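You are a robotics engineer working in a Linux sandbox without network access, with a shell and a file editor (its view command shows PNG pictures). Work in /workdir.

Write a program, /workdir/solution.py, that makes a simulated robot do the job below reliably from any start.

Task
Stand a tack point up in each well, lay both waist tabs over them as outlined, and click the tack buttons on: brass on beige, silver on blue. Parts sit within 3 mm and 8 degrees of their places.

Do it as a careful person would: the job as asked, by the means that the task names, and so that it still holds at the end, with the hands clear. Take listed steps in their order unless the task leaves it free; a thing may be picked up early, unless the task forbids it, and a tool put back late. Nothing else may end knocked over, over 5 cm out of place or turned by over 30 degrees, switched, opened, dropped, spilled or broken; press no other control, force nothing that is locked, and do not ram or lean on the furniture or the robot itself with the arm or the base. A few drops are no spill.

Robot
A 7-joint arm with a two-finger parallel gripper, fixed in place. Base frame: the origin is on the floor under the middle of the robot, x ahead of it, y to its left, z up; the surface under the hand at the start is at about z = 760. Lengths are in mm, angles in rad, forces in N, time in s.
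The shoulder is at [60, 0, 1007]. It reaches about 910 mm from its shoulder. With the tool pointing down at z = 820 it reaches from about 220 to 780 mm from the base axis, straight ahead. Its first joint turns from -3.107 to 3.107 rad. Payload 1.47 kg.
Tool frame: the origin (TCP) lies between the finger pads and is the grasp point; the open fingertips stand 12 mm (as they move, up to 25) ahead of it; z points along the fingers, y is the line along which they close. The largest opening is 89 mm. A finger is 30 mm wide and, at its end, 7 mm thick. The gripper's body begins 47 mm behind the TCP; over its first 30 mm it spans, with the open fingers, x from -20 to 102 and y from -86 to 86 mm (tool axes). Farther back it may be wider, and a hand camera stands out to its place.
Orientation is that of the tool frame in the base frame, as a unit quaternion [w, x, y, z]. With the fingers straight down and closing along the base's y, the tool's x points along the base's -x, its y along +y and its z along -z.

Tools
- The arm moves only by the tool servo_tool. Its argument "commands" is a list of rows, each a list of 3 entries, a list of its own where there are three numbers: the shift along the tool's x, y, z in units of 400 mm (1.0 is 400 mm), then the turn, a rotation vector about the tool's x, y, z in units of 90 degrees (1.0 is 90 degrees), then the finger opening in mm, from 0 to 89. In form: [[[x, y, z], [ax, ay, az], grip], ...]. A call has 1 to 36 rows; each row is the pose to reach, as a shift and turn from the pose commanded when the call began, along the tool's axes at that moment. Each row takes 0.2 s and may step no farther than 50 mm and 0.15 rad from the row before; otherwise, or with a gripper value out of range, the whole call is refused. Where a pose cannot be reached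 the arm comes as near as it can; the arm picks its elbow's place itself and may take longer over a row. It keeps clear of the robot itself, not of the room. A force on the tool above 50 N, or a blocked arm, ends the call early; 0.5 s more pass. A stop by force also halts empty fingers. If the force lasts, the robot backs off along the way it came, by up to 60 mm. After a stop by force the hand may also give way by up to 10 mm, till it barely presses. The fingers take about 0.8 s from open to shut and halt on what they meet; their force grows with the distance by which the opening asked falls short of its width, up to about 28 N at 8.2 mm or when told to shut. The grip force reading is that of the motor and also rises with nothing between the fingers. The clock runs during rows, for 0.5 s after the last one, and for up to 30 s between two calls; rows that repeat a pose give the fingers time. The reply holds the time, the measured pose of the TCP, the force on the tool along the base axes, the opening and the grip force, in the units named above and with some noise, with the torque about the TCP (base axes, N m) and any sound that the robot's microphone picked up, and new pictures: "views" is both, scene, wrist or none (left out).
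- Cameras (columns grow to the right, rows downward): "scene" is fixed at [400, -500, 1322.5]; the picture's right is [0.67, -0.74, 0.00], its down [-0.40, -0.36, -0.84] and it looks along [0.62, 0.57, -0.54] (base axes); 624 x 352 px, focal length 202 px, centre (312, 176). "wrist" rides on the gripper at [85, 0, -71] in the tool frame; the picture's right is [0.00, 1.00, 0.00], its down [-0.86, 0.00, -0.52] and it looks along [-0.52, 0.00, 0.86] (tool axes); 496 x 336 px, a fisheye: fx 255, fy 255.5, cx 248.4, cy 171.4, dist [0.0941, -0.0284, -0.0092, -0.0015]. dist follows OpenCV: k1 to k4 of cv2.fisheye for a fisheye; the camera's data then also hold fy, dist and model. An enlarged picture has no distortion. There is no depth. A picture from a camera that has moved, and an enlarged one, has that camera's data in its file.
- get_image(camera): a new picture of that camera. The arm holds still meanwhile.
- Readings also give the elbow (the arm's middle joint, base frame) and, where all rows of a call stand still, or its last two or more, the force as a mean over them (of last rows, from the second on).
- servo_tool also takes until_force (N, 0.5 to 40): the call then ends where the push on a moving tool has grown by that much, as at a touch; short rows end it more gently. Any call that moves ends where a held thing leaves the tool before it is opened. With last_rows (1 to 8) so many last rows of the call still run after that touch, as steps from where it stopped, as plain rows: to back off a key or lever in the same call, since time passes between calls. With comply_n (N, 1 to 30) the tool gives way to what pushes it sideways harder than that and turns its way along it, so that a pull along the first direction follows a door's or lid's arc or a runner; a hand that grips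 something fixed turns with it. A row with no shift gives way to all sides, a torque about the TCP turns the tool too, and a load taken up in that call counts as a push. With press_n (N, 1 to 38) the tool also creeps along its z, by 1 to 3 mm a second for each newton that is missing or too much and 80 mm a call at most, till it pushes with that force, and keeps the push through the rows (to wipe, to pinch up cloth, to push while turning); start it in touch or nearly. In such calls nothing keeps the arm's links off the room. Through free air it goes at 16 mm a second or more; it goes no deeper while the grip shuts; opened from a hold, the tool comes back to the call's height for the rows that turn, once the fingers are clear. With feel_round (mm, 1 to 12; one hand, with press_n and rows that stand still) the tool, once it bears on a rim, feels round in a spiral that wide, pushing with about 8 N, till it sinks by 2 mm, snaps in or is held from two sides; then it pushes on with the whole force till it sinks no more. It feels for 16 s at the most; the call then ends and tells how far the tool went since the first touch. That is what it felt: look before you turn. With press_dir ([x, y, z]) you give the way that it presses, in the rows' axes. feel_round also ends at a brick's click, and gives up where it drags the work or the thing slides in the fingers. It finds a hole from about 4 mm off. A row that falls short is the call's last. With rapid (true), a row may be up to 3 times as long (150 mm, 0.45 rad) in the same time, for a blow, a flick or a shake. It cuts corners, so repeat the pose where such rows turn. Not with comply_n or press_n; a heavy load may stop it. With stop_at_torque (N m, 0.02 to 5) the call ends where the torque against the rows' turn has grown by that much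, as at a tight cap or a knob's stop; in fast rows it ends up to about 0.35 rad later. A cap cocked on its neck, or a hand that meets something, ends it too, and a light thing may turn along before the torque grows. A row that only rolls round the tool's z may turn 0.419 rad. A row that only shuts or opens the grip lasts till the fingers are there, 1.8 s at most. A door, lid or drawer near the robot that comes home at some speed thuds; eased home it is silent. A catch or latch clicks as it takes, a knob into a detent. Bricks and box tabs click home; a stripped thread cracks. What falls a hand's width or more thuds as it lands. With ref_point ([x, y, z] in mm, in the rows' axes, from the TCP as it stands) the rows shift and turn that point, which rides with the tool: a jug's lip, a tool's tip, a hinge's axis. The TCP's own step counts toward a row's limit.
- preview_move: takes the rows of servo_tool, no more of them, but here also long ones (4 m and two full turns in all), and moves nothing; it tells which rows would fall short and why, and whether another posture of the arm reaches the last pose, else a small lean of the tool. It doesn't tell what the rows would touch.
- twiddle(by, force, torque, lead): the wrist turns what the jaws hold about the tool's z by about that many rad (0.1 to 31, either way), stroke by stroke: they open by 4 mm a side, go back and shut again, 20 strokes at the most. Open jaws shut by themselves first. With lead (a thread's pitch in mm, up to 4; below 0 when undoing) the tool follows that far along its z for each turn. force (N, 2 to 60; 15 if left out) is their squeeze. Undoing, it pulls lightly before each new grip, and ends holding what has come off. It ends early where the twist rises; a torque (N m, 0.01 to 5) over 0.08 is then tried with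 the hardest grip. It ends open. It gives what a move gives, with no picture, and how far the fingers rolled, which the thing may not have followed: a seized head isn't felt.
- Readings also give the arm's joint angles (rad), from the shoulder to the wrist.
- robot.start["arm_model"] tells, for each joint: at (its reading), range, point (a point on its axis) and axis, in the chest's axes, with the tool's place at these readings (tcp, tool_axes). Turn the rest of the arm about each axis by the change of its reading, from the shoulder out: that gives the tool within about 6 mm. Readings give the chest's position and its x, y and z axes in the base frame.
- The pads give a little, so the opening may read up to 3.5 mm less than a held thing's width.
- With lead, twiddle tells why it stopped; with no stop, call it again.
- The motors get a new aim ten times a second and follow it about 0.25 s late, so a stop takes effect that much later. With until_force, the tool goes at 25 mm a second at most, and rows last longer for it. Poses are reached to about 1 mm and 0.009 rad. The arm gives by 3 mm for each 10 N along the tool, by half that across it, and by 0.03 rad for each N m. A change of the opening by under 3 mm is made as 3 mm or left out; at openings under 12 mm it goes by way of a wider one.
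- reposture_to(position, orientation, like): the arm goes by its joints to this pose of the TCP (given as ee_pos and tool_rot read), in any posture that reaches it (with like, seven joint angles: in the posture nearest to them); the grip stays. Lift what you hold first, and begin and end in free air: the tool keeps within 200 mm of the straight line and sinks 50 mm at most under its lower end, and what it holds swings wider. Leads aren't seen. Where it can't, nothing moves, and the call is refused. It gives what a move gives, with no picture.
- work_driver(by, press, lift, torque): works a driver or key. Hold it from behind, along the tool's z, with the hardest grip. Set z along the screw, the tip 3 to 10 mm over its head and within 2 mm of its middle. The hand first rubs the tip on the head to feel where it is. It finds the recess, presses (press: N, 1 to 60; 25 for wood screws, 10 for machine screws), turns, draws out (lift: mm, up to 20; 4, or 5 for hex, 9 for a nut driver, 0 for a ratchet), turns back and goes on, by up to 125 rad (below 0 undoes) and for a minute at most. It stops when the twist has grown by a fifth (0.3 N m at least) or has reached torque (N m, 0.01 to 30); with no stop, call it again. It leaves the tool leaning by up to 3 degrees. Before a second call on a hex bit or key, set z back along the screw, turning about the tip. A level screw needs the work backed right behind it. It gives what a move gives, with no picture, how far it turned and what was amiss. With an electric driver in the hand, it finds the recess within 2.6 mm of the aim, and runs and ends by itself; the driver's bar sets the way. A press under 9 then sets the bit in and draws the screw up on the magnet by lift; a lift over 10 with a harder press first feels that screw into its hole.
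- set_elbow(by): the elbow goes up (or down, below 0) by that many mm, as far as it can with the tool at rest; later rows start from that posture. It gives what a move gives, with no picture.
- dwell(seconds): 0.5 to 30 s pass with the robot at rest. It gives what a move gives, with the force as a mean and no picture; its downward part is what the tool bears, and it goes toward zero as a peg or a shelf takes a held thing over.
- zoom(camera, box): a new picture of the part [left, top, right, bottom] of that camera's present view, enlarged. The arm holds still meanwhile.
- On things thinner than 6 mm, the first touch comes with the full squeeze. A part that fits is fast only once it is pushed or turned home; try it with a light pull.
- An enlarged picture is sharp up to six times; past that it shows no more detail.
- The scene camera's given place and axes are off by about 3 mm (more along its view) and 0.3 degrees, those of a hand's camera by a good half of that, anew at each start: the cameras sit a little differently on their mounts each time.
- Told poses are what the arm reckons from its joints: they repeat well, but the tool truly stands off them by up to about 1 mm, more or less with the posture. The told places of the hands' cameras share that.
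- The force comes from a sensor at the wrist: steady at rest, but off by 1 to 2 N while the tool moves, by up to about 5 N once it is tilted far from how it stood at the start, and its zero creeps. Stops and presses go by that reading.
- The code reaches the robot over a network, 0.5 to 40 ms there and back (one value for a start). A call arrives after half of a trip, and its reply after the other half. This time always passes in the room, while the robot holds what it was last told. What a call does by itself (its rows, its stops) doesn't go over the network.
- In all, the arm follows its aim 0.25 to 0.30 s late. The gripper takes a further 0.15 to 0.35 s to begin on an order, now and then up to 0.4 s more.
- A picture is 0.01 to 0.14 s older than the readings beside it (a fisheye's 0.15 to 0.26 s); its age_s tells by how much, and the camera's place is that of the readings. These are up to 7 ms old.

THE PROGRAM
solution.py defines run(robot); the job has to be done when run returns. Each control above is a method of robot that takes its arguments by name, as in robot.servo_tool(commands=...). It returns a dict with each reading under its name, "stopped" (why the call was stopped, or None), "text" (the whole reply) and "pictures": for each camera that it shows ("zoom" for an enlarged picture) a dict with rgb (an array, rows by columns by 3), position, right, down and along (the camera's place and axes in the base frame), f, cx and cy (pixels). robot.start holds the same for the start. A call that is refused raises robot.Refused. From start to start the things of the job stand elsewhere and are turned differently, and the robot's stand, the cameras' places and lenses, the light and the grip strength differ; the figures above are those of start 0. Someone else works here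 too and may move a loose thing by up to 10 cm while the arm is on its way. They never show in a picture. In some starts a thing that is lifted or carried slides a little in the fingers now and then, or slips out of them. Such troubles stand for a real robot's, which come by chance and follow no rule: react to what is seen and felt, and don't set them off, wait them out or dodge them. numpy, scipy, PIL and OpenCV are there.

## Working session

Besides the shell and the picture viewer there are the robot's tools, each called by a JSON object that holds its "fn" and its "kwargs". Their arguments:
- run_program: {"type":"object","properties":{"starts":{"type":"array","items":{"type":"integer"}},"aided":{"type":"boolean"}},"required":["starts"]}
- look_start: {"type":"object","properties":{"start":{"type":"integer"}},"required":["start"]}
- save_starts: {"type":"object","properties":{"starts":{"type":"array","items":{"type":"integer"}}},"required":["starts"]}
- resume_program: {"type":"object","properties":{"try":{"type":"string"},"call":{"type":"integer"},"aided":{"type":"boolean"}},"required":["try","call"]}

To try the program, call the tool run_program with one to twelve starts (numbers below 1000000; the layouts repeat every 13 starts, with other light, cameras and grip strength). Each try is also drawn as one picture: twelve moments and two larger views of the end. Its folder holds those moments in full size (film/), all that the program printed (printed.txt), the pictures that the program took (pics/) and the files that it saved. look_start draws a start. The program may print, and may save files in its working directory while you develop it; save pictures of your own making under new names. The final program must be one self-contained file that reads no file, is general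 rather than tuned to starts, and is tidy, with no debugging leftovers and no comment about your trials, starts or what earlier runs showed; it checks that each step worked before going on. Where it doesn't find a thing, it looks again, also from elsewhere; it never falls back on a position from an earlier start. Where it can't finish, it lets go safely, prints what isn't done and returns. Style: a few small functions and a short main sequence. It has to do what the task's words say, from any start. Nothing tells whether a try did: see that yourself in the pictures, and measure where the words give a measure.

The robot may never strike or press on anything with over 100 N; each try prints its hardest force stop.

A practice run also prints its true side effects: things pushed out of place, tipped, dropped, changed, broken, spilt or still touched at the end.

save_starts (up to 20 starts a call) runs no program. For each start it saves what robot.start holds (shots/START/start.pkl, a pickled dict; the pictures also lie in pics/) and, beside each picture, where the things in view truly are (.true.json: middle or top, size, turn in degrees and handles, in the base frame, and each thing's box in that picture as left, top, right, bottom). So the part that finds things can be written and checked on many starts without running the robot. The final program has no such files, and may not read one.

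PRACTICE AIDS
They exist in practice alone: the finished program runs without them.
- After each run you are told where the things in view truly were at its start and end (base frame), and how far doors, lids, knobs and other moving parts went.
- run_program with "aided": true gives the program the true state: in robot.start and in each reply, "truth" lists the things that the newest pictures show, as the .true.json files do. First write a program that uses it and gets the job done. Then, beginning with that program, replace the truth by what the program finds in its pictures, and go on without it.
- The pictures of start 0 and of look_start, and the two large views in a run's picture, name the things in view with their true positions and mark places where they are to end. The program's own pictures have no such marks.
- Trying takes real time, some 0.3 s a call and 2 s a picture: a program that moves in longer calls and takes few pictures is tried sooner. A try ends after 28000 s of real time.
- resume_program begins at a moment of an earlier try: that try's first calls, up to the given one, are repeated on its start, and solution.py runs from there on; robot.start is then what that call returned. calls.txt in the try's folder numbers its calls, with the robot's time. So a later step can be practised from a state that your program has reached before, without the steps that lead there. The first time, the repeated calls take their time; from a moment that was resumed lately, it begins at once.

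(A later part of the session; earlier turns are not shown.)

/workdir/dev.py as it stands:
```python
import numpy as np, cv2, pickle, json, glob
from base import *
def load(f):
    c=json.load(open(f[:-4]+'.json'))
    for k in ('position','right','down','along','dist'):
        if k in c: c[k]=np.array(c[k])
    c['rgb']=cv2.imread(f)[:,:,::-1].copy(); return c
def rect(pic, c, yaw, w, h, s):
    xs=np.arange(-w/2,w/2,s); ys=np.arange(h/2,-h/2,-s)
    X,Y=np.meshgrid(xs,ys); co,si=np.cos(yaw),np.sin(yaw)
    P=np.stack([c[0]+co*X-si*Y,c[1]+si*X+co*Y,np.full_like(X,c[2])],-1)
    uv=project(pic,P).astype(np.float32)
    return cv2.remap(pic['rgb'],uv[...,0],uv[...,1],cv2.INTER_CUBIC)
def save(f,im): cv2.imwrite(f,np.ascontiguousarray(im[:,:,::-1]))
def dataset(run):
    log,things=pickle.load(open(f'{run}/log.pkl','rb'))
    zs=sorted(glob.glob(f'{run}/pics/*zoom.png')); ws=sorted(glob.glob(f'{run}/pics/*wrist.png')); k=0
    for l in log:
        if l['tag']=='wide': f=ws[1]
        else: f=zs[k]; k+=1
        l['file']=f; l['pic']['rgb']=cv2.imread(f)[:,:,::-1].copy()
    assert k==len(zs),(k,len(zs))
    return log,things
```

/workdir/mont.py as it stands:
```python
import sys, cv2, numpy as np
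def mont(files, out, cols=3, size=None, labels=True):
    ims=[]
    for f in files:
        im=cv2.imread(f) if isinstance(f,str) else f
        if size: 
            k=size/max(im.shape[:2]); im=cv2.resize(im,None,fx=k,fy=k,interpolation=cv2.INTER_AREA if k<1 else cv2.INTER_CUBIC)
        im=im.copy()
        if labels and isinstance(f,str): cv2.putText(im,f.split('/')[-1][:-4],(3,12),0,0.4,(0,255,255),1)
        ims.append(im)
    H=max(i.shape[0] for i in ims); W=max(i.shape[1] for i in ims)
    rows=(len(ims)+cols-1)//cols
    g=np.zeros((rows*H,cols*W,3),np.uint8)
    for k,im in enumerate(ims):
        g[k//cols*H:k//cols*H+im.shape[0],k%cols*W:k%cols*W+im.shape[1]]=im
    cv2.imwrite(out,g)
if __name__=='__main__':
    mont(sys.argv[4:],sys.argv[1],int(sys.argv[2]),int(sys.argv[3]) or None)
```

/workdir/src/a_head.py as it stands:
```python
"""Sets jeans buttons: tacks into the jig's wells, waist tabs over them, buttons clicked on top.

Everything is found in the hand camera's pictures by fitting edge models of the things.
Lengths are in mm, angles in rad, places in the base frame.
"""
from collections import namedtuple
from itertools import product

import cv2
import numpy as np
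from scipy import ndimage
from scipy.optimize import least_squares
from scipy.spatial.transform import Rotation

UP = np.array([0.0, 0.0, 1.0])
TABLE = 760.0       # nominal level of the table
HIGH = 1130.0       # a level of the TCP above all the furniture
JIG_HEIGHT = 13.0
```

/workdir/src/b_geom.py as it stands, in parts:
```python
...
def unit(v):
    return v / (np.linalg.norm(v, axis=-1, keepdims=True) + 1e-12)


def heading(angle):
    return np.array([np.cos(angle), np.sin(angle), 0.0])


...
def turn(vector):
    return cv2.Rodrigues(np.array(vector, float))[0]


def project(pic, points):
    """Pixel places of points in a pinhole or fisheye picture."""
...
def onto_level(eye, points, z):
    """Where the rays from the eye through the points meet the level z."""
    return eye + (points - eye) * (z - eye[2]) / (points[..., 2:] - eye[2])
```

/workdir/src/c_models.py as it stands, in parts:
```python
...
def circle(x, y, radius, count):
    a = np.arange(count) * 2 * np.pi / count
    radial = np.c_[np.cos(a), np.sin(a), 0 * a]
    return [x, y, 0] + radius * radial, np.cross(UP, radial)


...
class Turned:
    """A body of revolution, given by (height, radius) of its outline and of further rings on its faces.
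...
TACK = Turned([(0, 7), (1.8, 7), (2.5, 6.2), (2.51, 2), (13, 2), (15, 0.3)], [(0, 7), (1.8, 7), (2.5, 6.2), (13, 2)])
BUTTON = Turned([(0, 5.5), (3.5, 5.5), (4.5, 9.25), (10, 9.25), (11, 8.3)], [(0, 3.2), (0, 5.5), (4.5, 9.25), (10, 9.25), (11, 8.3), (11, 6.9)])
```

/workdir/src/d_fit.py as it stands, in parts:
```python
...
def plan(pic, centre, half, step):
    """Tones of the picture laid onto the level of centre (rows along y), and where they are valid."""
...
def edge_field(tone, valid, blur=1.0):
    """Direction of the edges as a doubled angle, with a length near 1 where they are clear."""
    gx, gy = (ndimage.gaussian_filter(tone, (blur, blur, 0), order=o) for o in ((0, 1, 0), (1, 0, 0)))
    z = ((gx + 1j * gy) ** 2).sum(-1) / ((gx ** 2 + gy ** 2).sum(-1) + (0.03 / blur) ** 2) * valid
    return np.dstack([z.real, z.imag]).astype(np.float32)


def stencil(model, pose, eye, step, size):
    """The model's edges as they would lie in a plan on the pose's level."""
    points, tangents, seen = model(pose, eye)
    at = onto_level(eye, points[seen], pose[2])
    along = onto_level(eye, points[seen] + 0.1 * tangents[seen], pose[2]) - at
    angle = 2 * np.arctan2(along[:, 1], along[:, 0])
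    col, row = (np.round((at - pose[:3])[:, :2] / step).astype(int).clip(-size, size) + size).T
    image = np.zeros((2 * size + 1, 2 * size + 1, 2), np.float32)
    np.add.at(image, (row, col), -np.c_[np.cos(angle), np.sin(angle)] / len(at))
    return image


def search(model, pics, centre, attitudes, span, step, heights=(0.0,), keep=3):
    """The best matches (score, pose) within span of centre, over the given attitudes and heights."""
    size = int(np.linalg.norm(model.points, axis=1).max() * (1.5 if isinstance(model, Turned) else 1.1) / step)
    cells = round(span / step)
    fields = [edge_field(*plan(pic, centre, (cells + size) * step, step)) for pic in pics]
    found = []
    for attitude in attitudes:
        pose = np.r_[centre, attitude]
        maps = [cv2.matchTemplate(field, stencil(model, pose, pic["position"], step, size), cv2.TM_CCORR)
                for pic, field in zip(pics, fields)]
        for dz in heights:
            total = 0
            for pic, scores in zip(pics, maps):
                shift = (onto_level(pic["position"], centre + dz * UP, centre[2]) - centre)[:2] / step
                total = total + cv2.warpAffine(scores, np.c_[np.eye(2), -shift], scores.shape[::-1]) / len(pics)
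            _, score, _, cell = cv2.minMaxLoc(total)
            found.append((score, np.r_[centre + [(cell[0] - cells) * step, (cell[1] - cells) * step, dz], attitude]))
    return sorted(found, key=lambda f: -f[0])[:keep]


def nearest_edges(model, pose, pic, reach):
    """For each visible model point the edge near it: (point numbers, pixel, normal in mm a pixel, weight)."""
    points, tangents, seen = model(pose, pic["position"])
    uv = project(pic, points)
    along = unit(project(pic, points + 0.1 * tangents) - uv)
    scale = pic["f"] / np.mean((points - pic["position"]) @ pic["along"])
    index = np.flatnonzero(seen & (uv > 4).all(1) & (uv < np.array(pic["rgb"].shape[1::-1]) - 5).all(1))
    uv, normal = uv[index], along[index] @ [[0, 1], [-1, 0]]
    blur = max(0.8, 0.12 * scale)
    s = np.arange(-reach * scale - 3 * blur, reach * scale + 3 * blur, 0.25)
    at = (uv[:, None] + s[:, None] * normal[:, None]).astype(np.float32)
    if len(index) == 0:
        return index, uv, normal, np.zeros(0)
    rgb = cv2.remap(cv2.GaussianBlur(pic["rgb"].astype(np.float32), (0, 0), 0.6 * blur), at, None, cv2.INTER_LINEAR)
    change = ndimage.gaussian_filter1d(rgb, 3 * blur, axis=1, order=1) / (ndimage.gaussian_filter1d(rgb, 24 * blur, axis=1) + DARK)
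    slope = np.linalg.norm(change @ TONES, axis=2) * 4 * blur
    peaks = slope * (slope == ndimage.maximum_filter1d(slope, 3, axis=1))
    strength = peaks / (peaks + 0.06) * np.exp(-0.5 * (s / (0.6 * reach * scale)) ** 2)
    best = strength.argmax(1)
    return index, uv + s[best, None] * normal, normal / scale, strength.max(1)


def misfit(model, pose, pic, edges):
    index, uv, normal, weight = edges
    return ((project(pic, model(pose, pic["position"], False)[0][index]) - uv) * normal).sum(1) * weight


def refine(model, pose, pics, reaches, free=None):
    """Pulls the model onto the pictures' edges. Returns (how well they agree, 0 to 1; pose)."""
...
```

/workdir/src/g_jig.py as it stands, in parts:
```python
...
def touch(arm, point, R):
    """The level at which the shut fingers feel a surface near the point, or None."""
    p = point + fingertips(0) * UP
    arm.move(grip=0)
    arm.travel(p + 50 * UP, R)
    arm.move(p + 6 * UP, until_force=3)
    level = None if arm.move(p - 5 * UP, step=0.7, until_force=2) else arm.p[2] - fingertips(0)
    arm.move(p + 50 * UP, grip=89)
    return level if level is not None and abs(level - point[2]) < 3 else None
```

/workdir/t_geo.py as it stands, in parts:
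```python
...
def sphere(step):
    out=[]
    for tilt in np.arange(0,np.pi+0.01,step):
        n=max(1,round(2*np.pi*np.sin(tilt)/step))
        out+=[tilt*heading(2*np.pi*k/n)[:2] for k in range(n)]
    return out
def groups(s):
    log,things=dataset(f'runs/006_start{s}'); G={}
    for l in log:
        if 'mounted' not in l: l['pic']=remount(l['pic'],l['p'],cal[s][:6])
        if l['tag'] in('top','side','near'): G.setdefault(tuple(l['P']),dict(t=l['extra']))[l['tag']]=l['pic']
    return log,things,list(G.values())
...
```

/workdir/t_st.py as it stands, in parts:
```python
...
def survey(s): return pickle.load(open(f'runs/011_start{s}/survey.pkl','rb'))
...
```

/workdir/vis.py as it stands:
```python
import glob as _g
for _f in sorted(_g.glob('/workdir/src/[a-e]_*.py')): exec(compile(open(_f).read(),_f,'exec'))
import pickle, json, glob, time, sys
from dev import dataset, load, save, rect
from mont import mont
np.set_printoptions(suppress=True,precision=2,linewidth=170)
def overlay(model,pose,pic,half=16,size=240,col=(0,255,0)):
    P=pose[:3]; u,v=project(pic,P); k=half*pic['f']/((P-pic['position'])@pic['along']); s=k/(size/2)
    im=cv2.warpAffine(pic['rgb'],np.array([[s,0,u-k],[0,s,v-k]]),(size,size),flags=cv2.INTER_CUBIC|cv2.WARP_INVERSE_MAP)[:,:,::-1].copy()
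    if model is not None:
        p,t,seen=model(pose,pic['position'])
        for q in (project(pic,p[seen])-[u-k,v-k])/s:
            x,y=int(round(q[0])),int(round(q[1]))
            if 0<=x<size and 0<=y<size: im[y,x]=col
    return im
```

View /workdir/v/a.png

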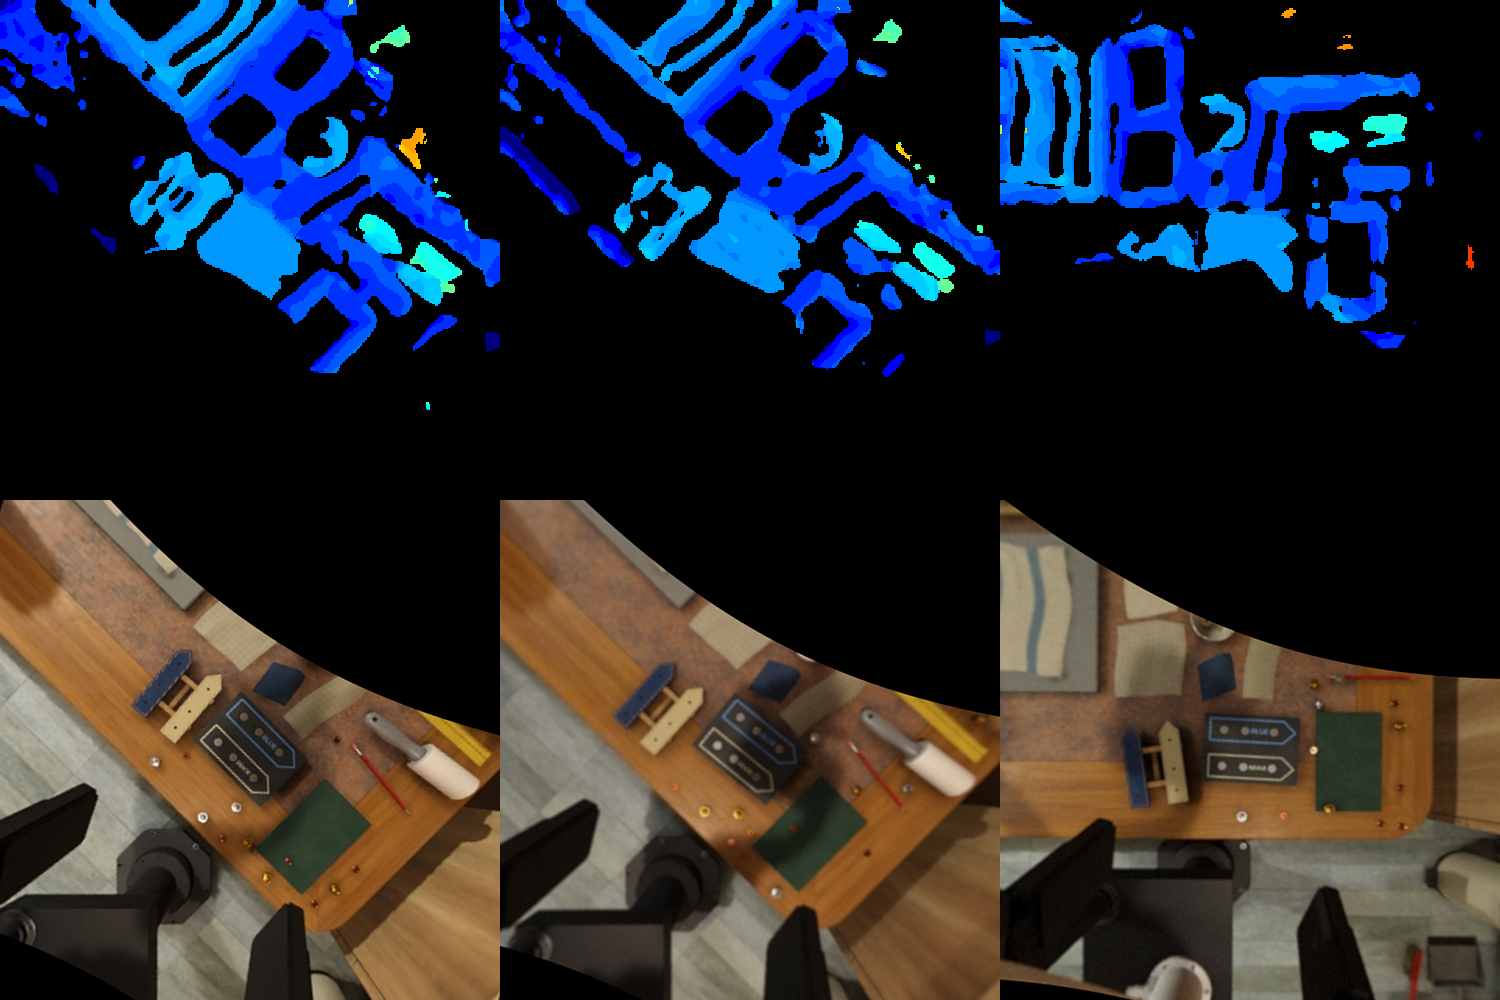

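```bash
cd /workdir
cat > t_prof.py <<'E'
# fit the profile parameters of TACK and BUTTON to many near/top/side pictures
from t_geo import *
def tack(v): return Turned([(0,v[0]-.3),(.3,v[0]),(v[1],v[0]),(v[2],v[3]),(v[2]+.01,2),(v[4],2),(15,0.3)],[(0.3,v[0]),(v[1],v[0]),(v[2],v[3]),(v[4],2)])
ims=[]
picks=[]
for s in range(13,25):
    for g in groups(s)[2]:
        t=g['t']
        if t['tilt']>5: picks.append((s,g))
for s,g in picks:
    t=g['t']; k='near' if 'near' in g else 'side'
    ims.append(overlay(None,np.array(t['centre']),g[k],13,250)); cv2.putText(ims[-1],f"{s} {t['name'][:6]} {t['tilt']}",(3,12),0,0.45,(0,255,255),1)
    ims.append(overlay(None,np.array(t['centre']),g['top'],13,250))
mont(ims,'v/a.png',6)
E
python3 t_prof.py
```

```text
(no output)
```

View /workdir/v/a.png

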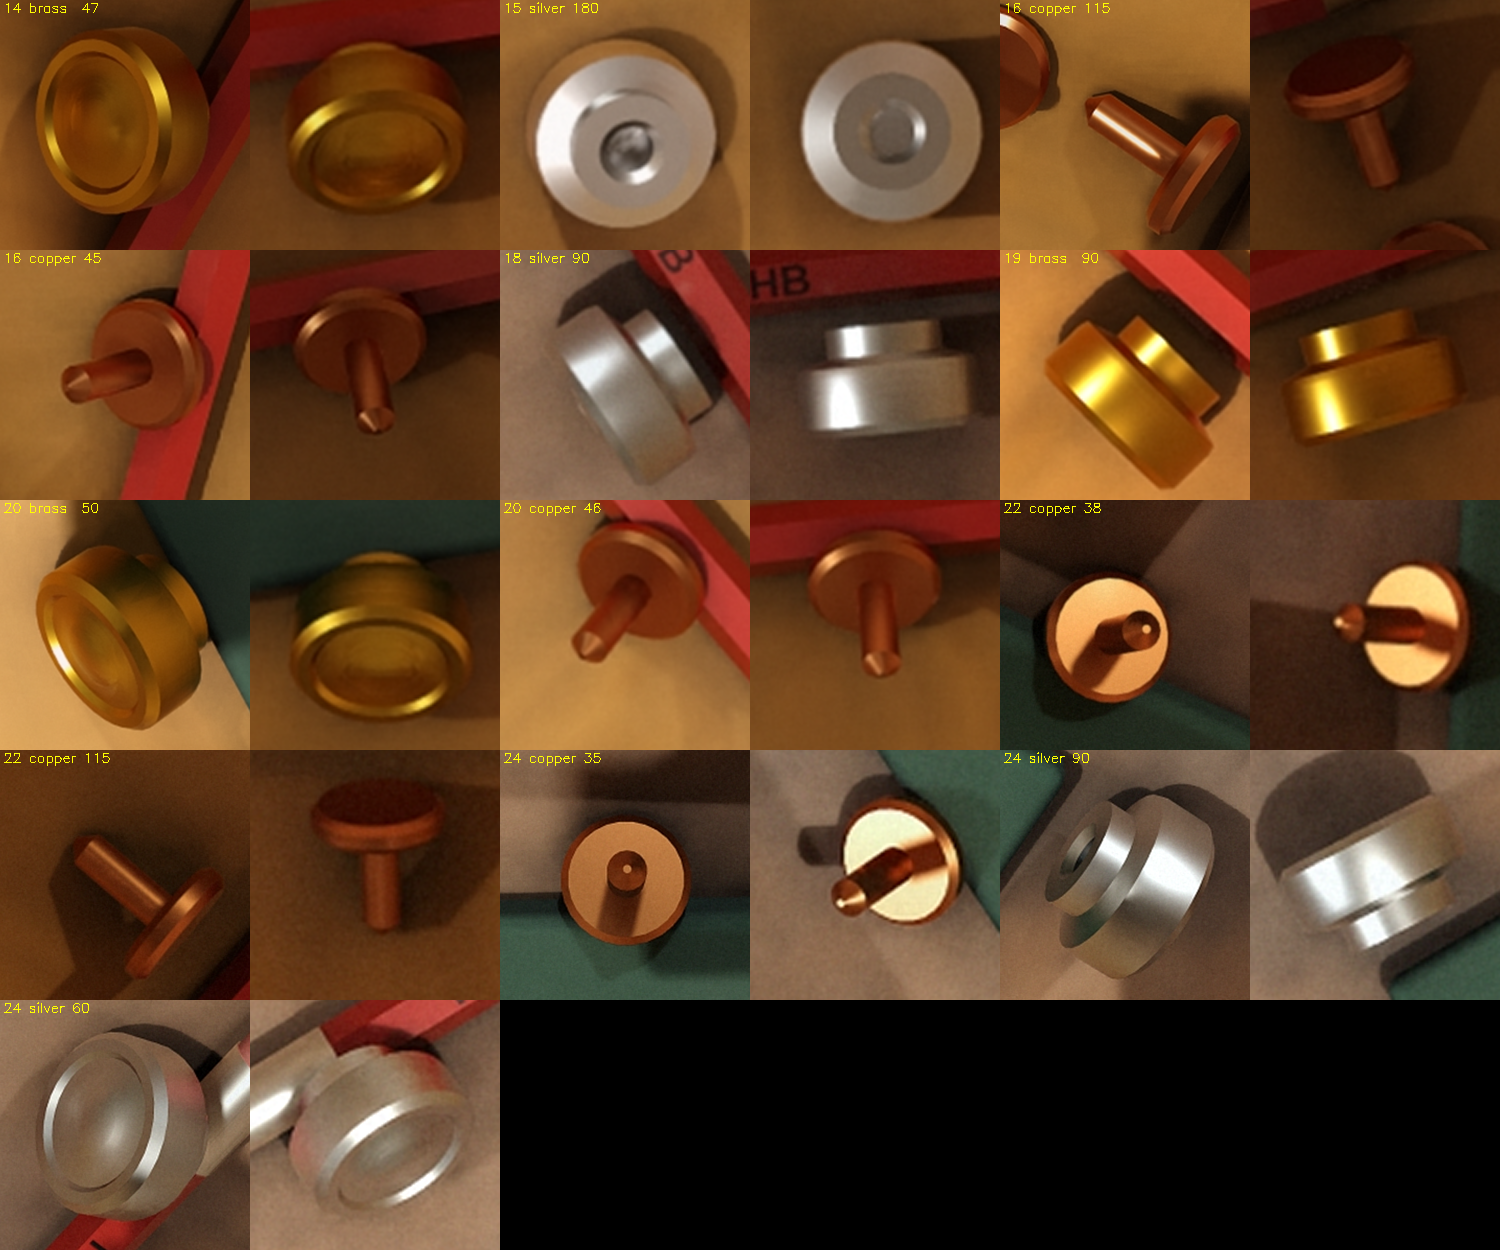

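```bash
cd /workdir; cat > t_prof.py <<'E'
from t_geo import *
def tack(v):
    R,h0,h1,r0,r1,h2,rp,h3=v
    return Turned([(0,r0),(h0,R),(h1,R),(h2,r1),(h2+.01,rp),(h3,rp),(15,0.5)],[(0,r0),(h0,R),(h1,R),(h2,r1),(h3,rp)])
def button(v):
    rs,h0,h1,R,h2,rt,ri,rk=v
    return Turned([(0,rs),(h0,rs),(h1,R),(h2,R),(11,rt)],[(0,rk),(0,rs),(h0,rs),(h1,R),(h2,R),(11,rt),(11,ri)])
data={'c':[],'b':[]}
for s in range(13,25):
    for i,g in enumerate(groups(s)[2]):
        t=g['t']; k='c' if 'copper' in t['name'] else 'b'
        if t['tilt']>5: data[k]+=[(t,g[v],g) for v in('top','side','near') if v in g]
        elif 'near' in g and i%4==0: data[k].append((t,g['near'],g))
for k,make,v in (('c',tack,np.array([6.8,.5,1.8,6.3,6.1,2.5,2,13.2])),('b',button,np.array([5.9,3.6,4.6,9.25,10,8.3,7,3.2]))):
    M=make(v); items=[]; cache={}
    for t,pic,g in data[k]:
        c=np.array(t['centre'])
        if t['tilt']>5:
            if id(g) not in cache: cache[id(g)]=search(M,[g[x] for x in('top','side','near') if x in g],c,sphere(np.pi/16),6,0.4,heights=(-2,-1,0,1,2))[0][1]
            p=cache[id(g)]
        else: p=np.r_[c+0.5*UP,0,0]
        sc,p=search(M,[pic],p[:3],[p[3:]],3,0.2)[0]
        if sc>0.5: items.append([pic,p])
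    for it in range(4):
        M=make(v); rows=[];rhs=[]
        nring=len(M.points)
        for x in items:
            pic=x[0]; q,x[1]=refine(M,x[1],[pic],(0.6,0.4),free=[0,1,3,4]); e=nearest_edges(M,x[1],pic,0.35)
            keep=e[0]<nring; e=tuple(a[keep] for a in e)
            def res(v,dp):
                N=make(v); N.points=np.vstack([circle(0,0,r,n)[0]+(h-N.height/2)*UP for (h,r),n in zip(rings(v),counts)]); N.tangents=M.tangents
                return misfit(N,x[1]+dp,pic,e)
            if k=='c': rings=lambda v:[(0,v[3]),(v[1],v[0]),(v[2],v[0]),(v[5],v[4]),(v[7],v[6])]
            else: rings=lambda v:[(0,v[7]),(0,v[0]),(v[1],v[0]),(v[2],v[3]),(v[4],v[3]),(11,v[5]),(11,v[6])]
            counts=[int(14+4*r) for _,r in rings(v)]
            r0=res(v,0); Jv=np.array([(res(v+d*1e-3,0)-r0)/1e-3 for d in np.eye(8)]).T
            Jp=np.array([(res(v,d*1e-4)-r0)/1e-4 for d in np.eye(5)[[0,1,3,4]]]).T
            Q=np.eye(len(r0))-Jp@np.linalg.pinv(Jp); rows.append(Q@Jv); rhs.append(-Q@r0)
        A=np.vstack(rows); b=np.concatenate(rhs); v=v+np.linalg.solve(A.T@A+0.5*np.eye(8),A.T@b)*1.5
        print(k,len(items),v,b.std().round(3))
E
python3 t_prof.py
```

```text
c 34 [ 6.9   0.41  1.78  6.39  6.14  2.64  2.02 13.15] 0.062
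c 34 [ 7.    0.38  1.77  6.45  6.2   2.66  2.02 13.01] 0.053
c 34 [ 7.02  0.33  1.74  6.44  6.2   2.59  2.01 12.96] 0.046
c 34 [ 7.02  0.26  1.66  6.41  6.2   2.51  2.02 12.88] 0.046
b 29 [6.05 3.53 4.53 9.33 9.92 8.42 7.11 3.44] 0.058
b 29 [6.06 3.44 4.5  9.41 9.88 8.53 7.25 3.4 ] 0.055
b 29 [6.04 3.32 4.52 9.46 9.91 8.58 7.37 3.42] 0.048
b 29 [6.06 3.14 4.5  9.46 9.92 8.57 7.35 3.41] 0.044
```

```bash
cd /workdir; python3 - <<'E'
s=open('src/c_models.py').read()
s=s[:s.index('TACK = ')]+'''TACK = Turned([(0, 6.4), (0.4, 7), (1.75, 7), (2.5, 6.2), (2.51, 2), (13, 2), (15, 0.5)], [(0.3, 6.9), (1.75, 7), (2.5, 6.2), (13, 2)])
BUTTON = Turned([(0, 6.05), (3.4, 6.05), (4.5, 9.45), (10, 9.45), (11, 8.55)], [(0, 3.4), (0, 6.05), (4.5, 9.45), (10, 9.45), (11, 8.55), (11, 7.35)])
'''
open('src/c_models.py','w').write(s)
s=open('src/d_fit.py').read()
a=s.index('def search('); b=s.index('def nearest_edges(')
s=s[:a]+'''def score_maps(model, pics, centre, attitudes, span, step, heights=(0.0,)):
    """For each attitude and height: (the pose at centre, a plan of how well the model matches all pictures)."""
    size = int(np.linalg.norm(model.points, axis=1).max() * (1.5 if isinstance(model, Turned) else 1.1) / step)
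    fields = [edge_field(*plan(pic, centre, (round(span / step) + size) * step, step)) for pic in pics]
    for attitude in attitudes:
        pose = np.r_[centre, attitude]
        maps = [cv2.matchTemplate(field, stencil(model, pose, pic["position"], step, size), cv2.TM_CCORR)
                for pic, field in zip(pics, fields)]
        for dz in heights:
            shifts = [(onto_level(pic["position"], centre + dz * UP, centre[2]) - centre)[:2] / step for pic in pics]
            moved = [cv2.warpAffine(m, np.c_[np.eye(2), -shift], m.shape[::-1]) for m, shift in zip(maps, shifts)]
            yield np.r_[centre + dz * UP, attitude], np.mean(moved, axis=0)


def search(model, pics, centre, attitudes, span, step, heights=(0.0,)):
    """The best match (score, pose) for each attitude and height within span of centre, best first."""
    found = []
    for pose, scores in score_maps(model, pics, centre, attitudes, span, step, heights):
        _, score, _, cell = cv2.minMaxLoc(scores)
        pose[:2] += (np.array(cell) - len(scores) // 2) * step
        found.append((score, pose))
    return sorted(found, key=lambda f: -f[0])


'''+s[b:]
open('src/d_fit.py','w').write(s)
E
cat > t_det.py <<'E'
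from vis import *
from t_geo import sphere
from t_st import survey
def peaks(model,pic,centre,span,step=0.6):
    best=None; maps=list(score_maps(model,[pic],centre,sphere(np.pi/8),span,step))
    S=np.array([m for _,m in maps]); best=S.max(0); arg=S.argmax(0)
    r,c=np.nonzero((best==ndimage.maximum_filter(best,int(20/step)))&(best>0.25))
    out=[]
    for i,j in zip(r,c):
        p=maps[arg[i,j]][0].copy(); p[:2]+=(np.array([j,i])-len(best)//2)*step
        t,_=plan(pic,p[:3],14,0.7); yy,xx=np.mgrid[-20:21,-20:21]*0.7; rr=np.hypot(xx,yy)
        out.append((best[i,j],p,np.median(t[rr<(5 if model is TACK else 7)],0),np.median(t[rr>12],0)))
    return out
if __name__=='__main__':
    allr=[]
    for s in (26,27,28,29,30,32,35,37,38):
        d=survey(s); t0=time.time()
        for k,l in enumerate(d['log']):
            for name,M in(('tack',TACK),('button',BUTTON)):
                for sc,p,col,bg in peaks(M,l['zoom'],l['P'],175):
                    t=min(d['things'],key=lambda t:np.linalg.norm(np.array(t['centre'][:2])-p[:2])+(0 if 'tack' in t['name'] else 1000))
                    hit=t if np.linalg.norm(np.array(t['centre'][:2])-p[:2])<8 else None
                    allr.append(dict(s=s,k=k,model=name,sc=sc,p=p,col=col,bg=bg,hit=hit))
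        print(s,round(time.time()-t0,1),end='; ')
    pickle.dump(allr,open('det.pkl','wb'))
E
python3 t_det.py; cat > t_det2.py <<'E'
from vis import *
from t_st import survey
R=pickle.load(open('det.pkl','rb'))
for s in (26,27,28,29,30,32,35,37,38):
    d=survey(s)
    for name,word in(('tack','copper'),('button','tack button')):
        tr=[t for t in d['things'] if word in t['name']]
        sc=[max([r['sc'] for r in R if r['s']==s and r['model']==name and r['hit'] and r['hit']['centre']==t['centre']],default=0) for t in tr]
        fp=sorted([r['sc'] for r in R if r['s']==s and r['model']==name and not r['hit']])[::-1]
        ot=sorted([r['sc'] for r in R if r['s']==s and r['model']==name and r['hit'] and word not in r['hit']['name']])[::-1]
        print(s,name,np.sort(sc),'FP',np.array(fp[:4]),sum(f>min(sc) for f in fp),'other',np.array(ot[:1]))
E
python3 t_det2.py
```

```text
26 26.8; 27 26.8; 28 28.4; 29 27.5; 30 25.9; 32 26.1; 35 28.1; 37 25.9; 38 24.7; 26 tack [0.82 0.87 0.89 0.93 0.96 0.97] FP [0.98 0.97 0.95 0.9 ] 10 other [0.82]
26 button [0.82 0.82 0.87 0.88 0.9  0.91] FP [0.78 0.76 0.75 0.75] 0 other [0.84]
27 tack [0.83 0.88 0.9  0.91 0.92 0.96] FP [0.97 0.97 0.96 0.96] 9 other [0.85]
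27 button [0.71 0.81 0.85 0.86 0.89 0.94] FP [0.78 0.75 0.75 0.75] 7 other [0.7]
28 tack [0.79 0.79 0.81 0.88 0.89 0.97] FP [0.96 0.95 0.95 0.94] 11 other [0.89]
28 button [0.81 0.83 0.87 0.87 0.88 0.92] FP [0.77 0.76 0.75 0.74] 0 other [0.9]
29 tack [0.   0.56 0.8  0.86 0.88 0.97] FP [0.97 0.95 0.94 0.89] 634 other [0.88]
29 button [0.82 0.83 0.84 0.86 0.87 0.87] FP [0.72 0.72 0.71 0.7 ] 0 other [0.79]
30 tack [0.83 0.87 0.9  0.91 0.95 0.97] FP [0.97 0.97 0.97 0.96] 10 other [0.93]
30 button [0.84 0.85 0.86 0.88 0.89 0.89] FP [0.75 0.69 0.69 0.68] 0 other [0.78]
32 tack [0.8  0.87 0.9  0.92 0.94 0.98] FP [0.96 0.95 0.94 0.91] 12 other [0.88]
32 button [0.   0.82 0.86 0.87 0.93 0.93] FP [0.76 0.74 0.73 0.73] 494 other [0.79]
35 tack [0.7  0.85 0.91 0.92 0.95 0.97] FP [0.97 0.97 0.96 0.96] 12 other [0.87]
35 button [0.79 0.82 0.85 0.87 0.9  0.94] FP [0.75 0.75 0.73 0.71] 0 other [0.84]
37 tack [0.87 0.87 0.91 0.92 0.92 0.93] FP [0.96 0.96 0.96 0.96] 12 other [0.78]
37 button [0.   0.62 0.87 0.88 0.9  0.91] FP [0.75 0.74 0.73 0.73] 572 other [0.68]
38 tack [0.83 0.87 0.88 0.9  0.92 0.98] FP [0.97 0.95 0.95 0.93] 10 other [0.84]
38 button [0.58 0.81 0.85 0.86 0.87 0.94] FP [0.68 0.67 0.67 0.67] 89 other [0.83]
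```

```bash
cd /workdir; cat > t_det3.py <<'E'
from vis import *
from t_st import survey
R=pickle.load(open('det.pkl','rb')); ims=[]
for s in (26,27,28,29,30,32,35,37,38):
    d=survey(s); out=unit((d['jig'][:3]-[60,0,0])*[1,1,0]); side=np.cross(UP,out)
    for name,word in(('tack','copper'),('button','tack button')):
        for t in [t for t in d['things'] if word in t['name']]:
            sc=max([r['sc'] for r in R if r['s']==s and r['model']==name and r['hit'] and r['hit']['centre']==t['centre']],default=0)
            if sc<0.75:
                c=np.array(t['centre']); l=min(d['log'],key=lambda l:np.abs(l['P']-c)[:2].max())
                print(s,t['name'],t['tilt'],round(sc,2),(c-d['jig'][:3])@np.c_[out,side],(c-l['P'])[:2],project(l['zoom'],c))
                ims.append(overlay(None,c,l['zoom'],20,150))
    if s in (27,35):
        for name in('tack','button'):
            fp=sorted([r for r in R if r['s']==s and r['model']==name and not r['hit'] and np.abs((r['p'][:3]-d['jig'][:3])@turn(d['jig'][3]*UP)/[80,50,1e9]).max()>1],key=lambda r:-r['sc'])[:8]
            for r in fp:
                im=overlay(None,r['p'],d['log'][r['k']]['zoom'],20,150); cv2.putText(im,f"{name} {r['sc']:.2f}",(3,12),0,0.45,(0,255,255),1); ims.append(im)
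mont(ims,'v/a.png',10)
for word,name in (('copper','tack'),('brass','button'),('silver','button')):
    C=np.array([r['col'] for r in R if r['hit'] and word in r['hit']['name'] and r['model']==name and r['sc']>0.7])
    print(word,len(C),np.percentile(C,[0,5,50,95,100],axis=0).T)
E
python3 t_det3.py
```

```text
27 brass tack button 47 0.71 [  31.16 -265.72] [-44.86 -88.26] [302.11 372.68]
29 copper tack 45 0.56 [ 115.56 -228.59] [-33.21   9.59] [215.65 288.82]
29 copper tack 115 0 [  99.99 -276.37] [ -7.21 -33.41] [284.4  283.74]
32 brass tack button 90 0 [ 123.28 -260.04] [-4.38 -5.1 ] [251.13 257.32]
35 copper tack 115 0.7 [  45.6  -252.03] [-42.93 -73.11] [276.91 357.12]
37 silver tack button 60 0 [ 173.08 -122.03] [-120.31   80.11] [ 49.11 269.14]
37 silver tack button 90 0.62 [ 116.9  -100.97] [ 93.22 -40.95] [383.86 267.55]
38 silver tack button 52 0.58 [  93.43 -286.28] [  9.79 -43.96] [303.72 281.33]
copper 78 [[3.78 3.84 4.46 5.14 5.3 ]
 [0.17 0.55 1.18 1.46 1.56]
 [0.06 0.42 0.62 0.7  0.72]]
brass 37 [[3.9  3.96 4.47 4.9  5.07]
 [0.35 0.44 0.73 0.99 1.01]
 [0.69 0.91 1.22 1.35 1.35]]
silver 36 [[4.6  4.66 5.23 5.43 5.48]
 [0.01 0.02 0.14 0.34 0.4 ]
 [0.   0.01 0.09 0.2  0.24]]
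```

View /workdir/v/a.png

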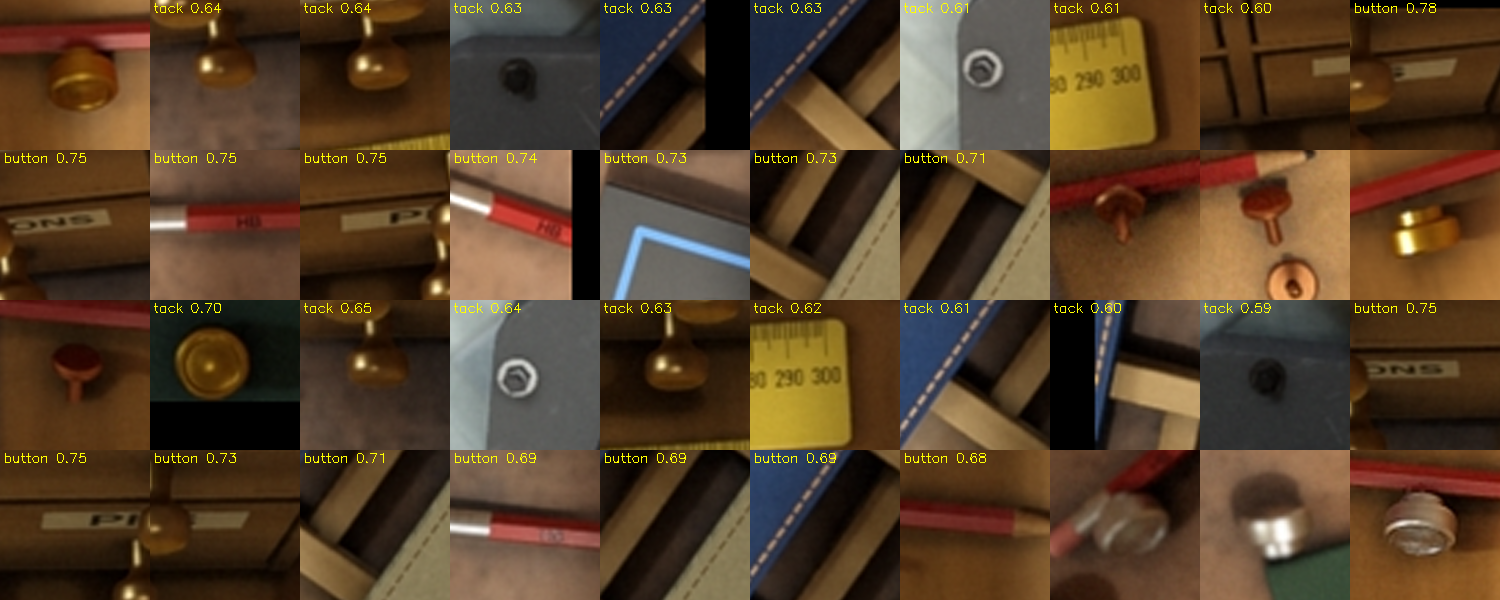

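```bash
cd /workdir; python3 - <<'E'
s=open('src/d_fit.py').read()
s=s.replace('''    """The model's edges as they would lie in a plan on the pose's level."""''','''    """The model's edges as they would lie in a plan on the pose's level; all directions count about alike."""''')
s=s.replace('''    image = np.zeros((2 * size + 1, 2 * size + 1, 2), np.float32)
    np.add.at(image, (row, col), -np.c_[np.cos(angle), np.sin(angle)] / len(at))
''','''    weight = 1 / (0.02 + np.exp(2 * np.cos(angle - angle[:, None]) - 2).mean(1))
    image = np.zeros((2 * size + 1, 2 * size + 1, 2), np.float32)
    np.add.at(image, (row, col), -(weight * [np.cos(angle), np.sin(angle)]).T / weight.sum())
''')
open('src/d_fit.py','w').write(s)
s=open('t_det.py').read().replace('int(20/step)','int(15/step)').replace('step=0.6','step=0.7').replace('np.pi/8','np.pi/9')
open('t_det.py','w').write(s)
s=open('t_det2.py').read().replace("and not r['hit']])","and not r['hit'] and np.abs((r['p'][:3]-d['jig'][:3])@turn(d['jig'][3]*UP)/[100,70,1e9]).max()>1])")
open('t_det2.py','w').write(s)
E
python3 t_det.py; echo; python3 t_det2.py
```

```text
26 26.5; 27 26.9; 28 27.8; 29 29.1; 30 29.8; 32 30.5; 35 29.3; 37 29.9; 38 31.1; 
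26 tack [0.83 0.87 0.88 0.92 0.97 0.98] FP [0.75 0.7  0.68 0.62] 0 other [0.83]
26 button [0.81 0.83 0.87 0.89 0.91 0.91] FP [0.67 0.61 0.56 0.55] 0 other [0.88]
27 tack [0.81 0.87 0.9  0.91 0.91 0.96] FP [0.71 0.67 0.66 0.64] 0 other [0.86]
27 button [0.71 0.82 0.84 0.88 0.91 0.94] FP [0.67 0.67 0.58 0.55] 0 other [0.74]
28 tack [0.8  0.81 0.82 0.88 0.9  0.98] FP [0.69 0.67 0.65 0.63] 0 other [0.89]
28 button [0.82 0.86 0.87 0.87 0.89 0.94] FP [0.65 0.62 0.62 0.58] 0 other [0.93]
29 tack [0.54 0.76 0.82 0.86 0.88 0.97] FP [0.64 0.62 0.61 0.61] 12 other [0.9]
29 button [0.81 0.84 0.85 0.85 0.86 0.89] FP [0.57 0.55 0.54 0.53] 0 other [0.83]
30 tack [0.84 0.86 0.89 0.92 0.95 0.97] FP [0.77 0.68 0.66 0.65] 0 other [0.93]
30 button [0.86 0.87 0.87 0.88 0.9  0.9 ] FP [0.6  0.57 0.56 0.55] 0 other [0.82]
32 tack [0.8  0.87 0.89 0.92 0.93 0.98] FP [0.72 0.68 0.59 0.58] 0 other [0.88]
32 button [0.54 0.83 0.87 0.9  0.93 0.94] FP [0.68 0.65 0.62 0.54] 4 other [0.85]
35 tack [0.68 0.86 0.92 0.93 0.96 0.97] FP [0.68 0.67 0.66 0.63] 0 other [0.87]
35 button [0.81 0.86 0.87 0.88 0.9  0.95] FP [0.6  0.6  0.59 0.54] 0 other [0.88]
37 tack [0.88 0.88 0.92 0.92 0.92 0.94] FP [0.91 0.8  0.66 0.63] 1 other [0.79]
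37 button [0.49 0.57 0.88 0.9  0.9  0.91] FP [0.62 0.61 0.61 0.6 ] 24 other [0.73]
38 tack [0.83 0.84 0.86 0.89 0.91 0.98] FP [0.72 0.68 0.68 0.67] 0 other [0.82]
38 button [0.64 0.81 0.85 0.87 0.89 0.93] FP [0.59 0.58 0.56 0.54] 0 other [0.88]
```

```bash
cd /workdir
cat > src/e_parts.py <<'E'

# ---------------------------------------------------------------- telling parts in pictures

Kind = namedtuple("Kind", "name model colour")
COPPER = Kind("tack", TACK, (1.15, 0.6))
BRASS = Kind("brass button", BUTTON, (0.72, 1.2))
SILVER = Kind("silver button", BUTTON, (0.14, 0.09))
Part = namedtuple("Part", "kind pose")


def leanings(count):
    """Rotations that spread a part's axis evenly, in count steps from upright to upside down."""
    return [tilt * heading(a)[:2] for tilt in np.linspace(0, np.pi, count + 1)
            for a in np.linspace(0, 2 * np.pi, max(1, round(2 * count * np.sin(tilt))), endpoint=False)]


def axis_of(pose):
    return turn([pose[3], pose[4], 0])[:, 2]


def colour_at(pic, point, half):
    """Redness and yellowness round a point."""
    return np.median(plan(pic, point, half, half / 8)[0], axis=(0, 1))[1:]


def sightings(pic, centre, span, step=0.7):
    """Places in the picture that may hold a part, as (promise, kind, place)."""
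    found = []
    for model in (TACK, BUTTON):
        best = reduce(np.maximum, (scores for _, scores in score_maps(model, [pic], centre, leanings(9), span, step)))
        for row, col in np.argwhere((best == ndimage.maximum_filter(best, int(15 / step))) & (best > 0.42)):
            place = centre + (np.array([col, row, len(best) // 2]) - len(best) // 2) * step
            colour = colour_at(pic, place, 0.65 * model.radius)
            found += [(best[row, col] - min(0.3 * np.linalg.norm(colour - kind.colour), 0.2), kind, place)
                      for kind in (COPPER, BRASS, SILVER) if kind.model is model]
    return found


def fit_part(model, pics, point, span, heights):
    """The model's best pose near the point in two or more pictures: (quality, pose)."""
    guesses = search(model, pics, point, leanings(12), span, 0.5, heights)[:30]
    poses = [refine(model, pose, pics, (1, 0.7, 0.4))[1] for _, pose in [guesses[0], *unlike(guesses)][:3]]
    return max(((search(model, pics, pose[:3], [pose[3:]], 0.3, 0.3)[0][0], pose) for pose in poses), key=lambda f: f[0])


def unlike(guesses):
    """The guesses that differ clearly from the best one."""
    best = guesses[0][1]
    return [g for g in guesses if axis_of(g[1]) @ axis_of(best) < 0.9 or np.linalg.norm(g[1][:3] - best[:3]) > 3]


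def identify(pics, point, span=8.0, heights=np.arange(-5, 20, 1.25)):
    """The part that two views show near the point, or None."""
    (tack, tack_pose), (button, pose) = (fit_part(model, pics, point, span, heights) for model in (TACK, BUTTON))
    return tack, tack_pose, button, pose
E
sed -i 's/^from itertools import product/from functools import reduce\nfrom itertools import product/' src/a_head.py
cat > t_id.py <<'E'
from t_geo import *
rng=np.random.default_rng(0); out=[]
for s in range(13,25):
    log,things,G=groups(s); parts=np.array([t['centre'] for t in things if 'tack' in t['name']])
    for i,g in enumerate(G):
        t=g['t']; c=np.array(t['centre']); pics=[g['top'],g['side']]
        if t['tilt']<5 and i%3: continue
        t0=time.time(); r=identify(pics,np.r_[c[:2]+rng.uniform(-3,3,2),767])
        out.append(dict(s=s,t=t,r=r,true=True,col=[colour_at(p,r[3][:3],6) for p in pics],dt=time.time()-t0))
        if t['tilt']>5 or i%6==0:
            S=[x for x in sightings(g['top'],np.r_[c[:2],767],38) if np.linalg.norm(parts[:,:2]-x[2][:2],axis=1).min()>18]
            if S:
                x=max(S,key=lambda x:x[0]); out.append(dict(s=s,t=t,r=identify(pics,x[2]),true=False))
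pickle.dump(out,open('id.pkl','wb'))
E
python3 t_id.py; cat > t_id2.py <<'E'
from vis import *
O=pickle.load(open('id.pkl','rb')); up={'c':[],'b':[]}
for o in O:
    if not o['true']: continue
    t=o['t']; a,pa,b,pb=o['r']; cop='copper' in t['name']; q,p,other=(a,pa,b) if cop else (b,pb,a)
    tilt=np.degrees(np.arccos(axis_of(p)[2])); e=p[:3]-t['centre']
    if t['tilt']>5 or q<0.6 or tilt>5: print(o['s'],t['name'][:6],t['tilt'],round(tilt),round(q,2),round(other,2),e,np.ravel(o['col']))
    else: up['c' if cop else 'b'].append([q,other,tilt,e[2]])
for k,v in up.items(): print(k,len(v),np.percentile(v,[0,50,100],axis=0).T.ravel())
print('neg',np.sort([o['r'][0] for o in O if not o['true']]),np.sort([o['r'][2] for o in O if not o['true']]),np.mean([o['dt'] for o in O if o['true']]))
E
python3 t_id2.py
```

```text
14 brass  47 46 0.72 0.58 [ 0.16  0.87 -0.36] [1.11 1.26 1.01 1.36]
15 brass  0 12 0.8 0.7 [ 1.05 -1.11  0.7 ] [0.96 1.28 0.91 1.29]
15 silver 0 13 0.79 0.65 [ 0.56 -1.29  1.73] [0.32 0.17 0.36 0.19]
15 silver 180 180 0.85 0.48 [ 0.59 -1.71 -1.27] [0.32 0.17 0.25 0.11]
16 copper 115 117 0.72 0.32 [-0.75  0.6   1.79] [1.35 0.53 1.04 0.59]
16 copper 45 45 0.54 0.29 [-0.52  1.32  0.23] [1.6  0.63 1.53 0.67]
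17 silver 0 13 0.81 0.73 [ 0.37 -1.92  0.6 ] [0.15 0.12 0.39 0.27]
18 copper 0 165 0.8 0.42 [ 0.57 -2.76 -7.01] [1.38 0.62 1.56 0.7 ]
18 silver 90 90 0.54 0.5 [ 0.77 -0.96  1.95] [0.4  0.2  0.26 0.14]
19 silver 0 14 0.78 0.65 [0.07 0.58 0.14] [0.4  0.26 0.32 0.23]
19 brass  90 90 0.71 0.44 [ 0.1   0.33 11.72] [1.1  1.26 0.92 1.3 ]
20 brass  50 48 0.73 0.49 [ 0.03 -0.92 -0.55] [0.92 1.24 0.96 1.26]
20 copper 46 45 0.74 0.26 [-0.05 -0.18 -7.35] [1.42 0.7  1.55 0.68]
21 copper 0 179 0.87 0.46 [ -0.38   0.21 -14.01] [1.4  0.65 1.01 0.65]
21 copper 0 167 0.92 0.39 [ -1.09  -1.07 -10.4 ] [1.41 0.67 1.11 0.67]
22 copper 38 167 0.82 0.38 [ 3.68 -3.04 -8.95] [0.71 0.49 0.87 0.6 ]
22 copper 115 118 0.67 0.24 [0.74 0.06 0.1 ] [1.46 0.59 0.98 0.73]
24 copper 35 160 0.83 0.39 [ 4.07  1.88 -8.79] [0.52 0.25 0.85 0.55]
24 silver 90 90 0.53 0.42 [-0.7  -0.54  1.84] [0.1  0.08 0.13 0.11]
24 silver 60 60 0.5 0.37 [-0.46  0.7   0.88] [0.35 0.21 0.34 0.2 ]
c 16 [ 0.71  0.78  0.84  0.37  0.41  0.47  0.12  0.34  1.73 -0.57  1.36  2.6 ]
b 20 [ 0.77  0.82  0.89  0.61  0.69  0.8   0.4   0.82  1.77 -0.71  0.67  2.15]
neg [0.12 0.19 0.22 0.25 0.26 0.26 0.27 0.28 0.28 0.28 0.28 0.29 0.29 0.31 0.32 0.32 0.33 0.34 0.36 0.36 0.39 0.41 0.42 0.52 0.53] [0.08 0.2  0.24 0.25 0.26 0.26 0.26 0.27 0.28 0.28 0.28 0.29 0.29 0.31 0.31 0.31 0.32 0.32 0.34 0.34 0.35 0.37 0.37 0.38 0.49] 1.7400366365909576
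```

```bash
cd /workdir; python3 - <<'E'
s=open('src/e_parts.py').read()
a=s.index('def fit_part('); b=s.index('def identify(')
s=s[:a]+'''def tilt_of(pose):
    return np.arccos(np.clip(axis_of(pose)[2], -1, 1))


def foot_of(model, pose):
    """The level of a part's lowest point."""
    tilt = tilt_of(pose)
    return pose[2] + (model.profile @ [np.cos(tilt), -np.sin(tilt)]).min()


def fit_part(model, pics, point, span):
    """The model's best pose near the point in two or more pictures: (score, pose). Upright is preferred."""
    attitudes = [a for a in leanings(12) if model is BUTTON or np.linalg.norm(a) < 2.2]
    guesses = [pose for _, pose in search(model, pics, point, attitudes, span, 0.5, np.arange(TABLE + 2, TABLE + 32, 1.25) - point[2])]
    guesses = list(islice((pose for pose in guesses if foot_of(model, pose) > TABLE - 2.5), 300))
    upright = [pose for pose in guesses if not pose[3:].any()]
    others = [pose for pose in guesses if axis_of(pose) @ axis_of(guesses[0]) < 0.85]
    poses = [refine(model, pose, pics, (1, 0.7, 0.4, 0.4))[1] for pose in guesses[:2] + upright[:1] + others[:1]]
    scores = [search(model, pics, pose[:3], [pose[3:]], 0.25, 0.25)[0][0] + 0.03 * (tilt_of(pose) < 0.1) for pose in poses]
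    return max(scores), poses[np.argmax(scores)]


'''+s[b:].replace(", heights=np.arange(-5, 20, 1.25)","").replace(", span, heights)",", span)")
open('src/e_parts.py','w').write(s)
s=open('src/a_head.py').read().replace("import product","import islice, product")
open('src/a_head.py','w').write(s)
s=open('t_id.py').read().replace("true=True,","true=True,ang=np.degrees(np.arccos(unit(pics[0]['position']-c)@unit(pics[1]['position']-c))),")
open('t_id.py','w').write(s)
s=open('t_id2.py').read().replace("e,np.ravel(o['col']))","e,round(o['ang']))")
open('t_id2.py','w').write(s)
E
python3 t_id.py; python3 t_id2.py
```

```text
14 brass  47 47 0.71 0.43 [ 0.16  0.9  -0.3 ] 32
15 silver 180 180 0.85 0.38 [ 0.59 -1.7  -1.29] 18
16 copper 115 117 0.72 0.28 [-0.74  0.59  1.74] 31
16 copper 45 46 0.55 0.27 [-0.47  1.31 -0.3 ] 27
18 silver 90 90 0.55 0.48 [ 0.75 -1.03  1.66] 14
19 brass  90 90 0.69 0.43 [ 0.1   0.34 11.54] 14
20 brass  50 48 0.74 0.37 [ 0.02 -0.9  -0.11] 31
20 copper 46 44 0.73 0.24 [-0.05 -0.16 -6.66] 13
22 copper 38 42 0.73 0.35 [ 0.63 -0.21 -0.57] 32
22 copper 115 117 0.68 0.21 [0.74 0.06 0.15] 31
24 copper 35 30 0.74 0.38 [ 0.43 -0.32  0.01] 31
24 silver 90 89 0.51 0.34 [-0.24 -0.55  0.8 ] 31
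24 silver 60 60 0.49 0.3 [-0.48  0.69  0.91] 31
c 19 [ 0.73  0.81  0.87  0.29  0.35  0.4   0.08  0.32  2.51 -6.2   1.37  2.6 ]
b 24 [ 0.79  0.84  0.92  0.44  0.51  0.63  0.2   1.13  2.43 -0.49  0.59  1.89]
neg [0.08 0.19 0.22 0.22 0.22 0.23 0.24 0.24 0.25 0.25 0.25 0.27 0.28 0.28 0.28 0.29 0.31 0.31 0.32 0.35 0.36 0.37 0.4  0.46 0.5 ] [0.08 0.18 0.22 0.23 0.24 0.24 0.25 0.25 0.25 0.26 0.26 0.26 0.27 0.27 0.28 0.29 0.3  0.3  0.3  0.32 0.32 0.34 0.35 0.37 0.47] 1.9476623322282518
```

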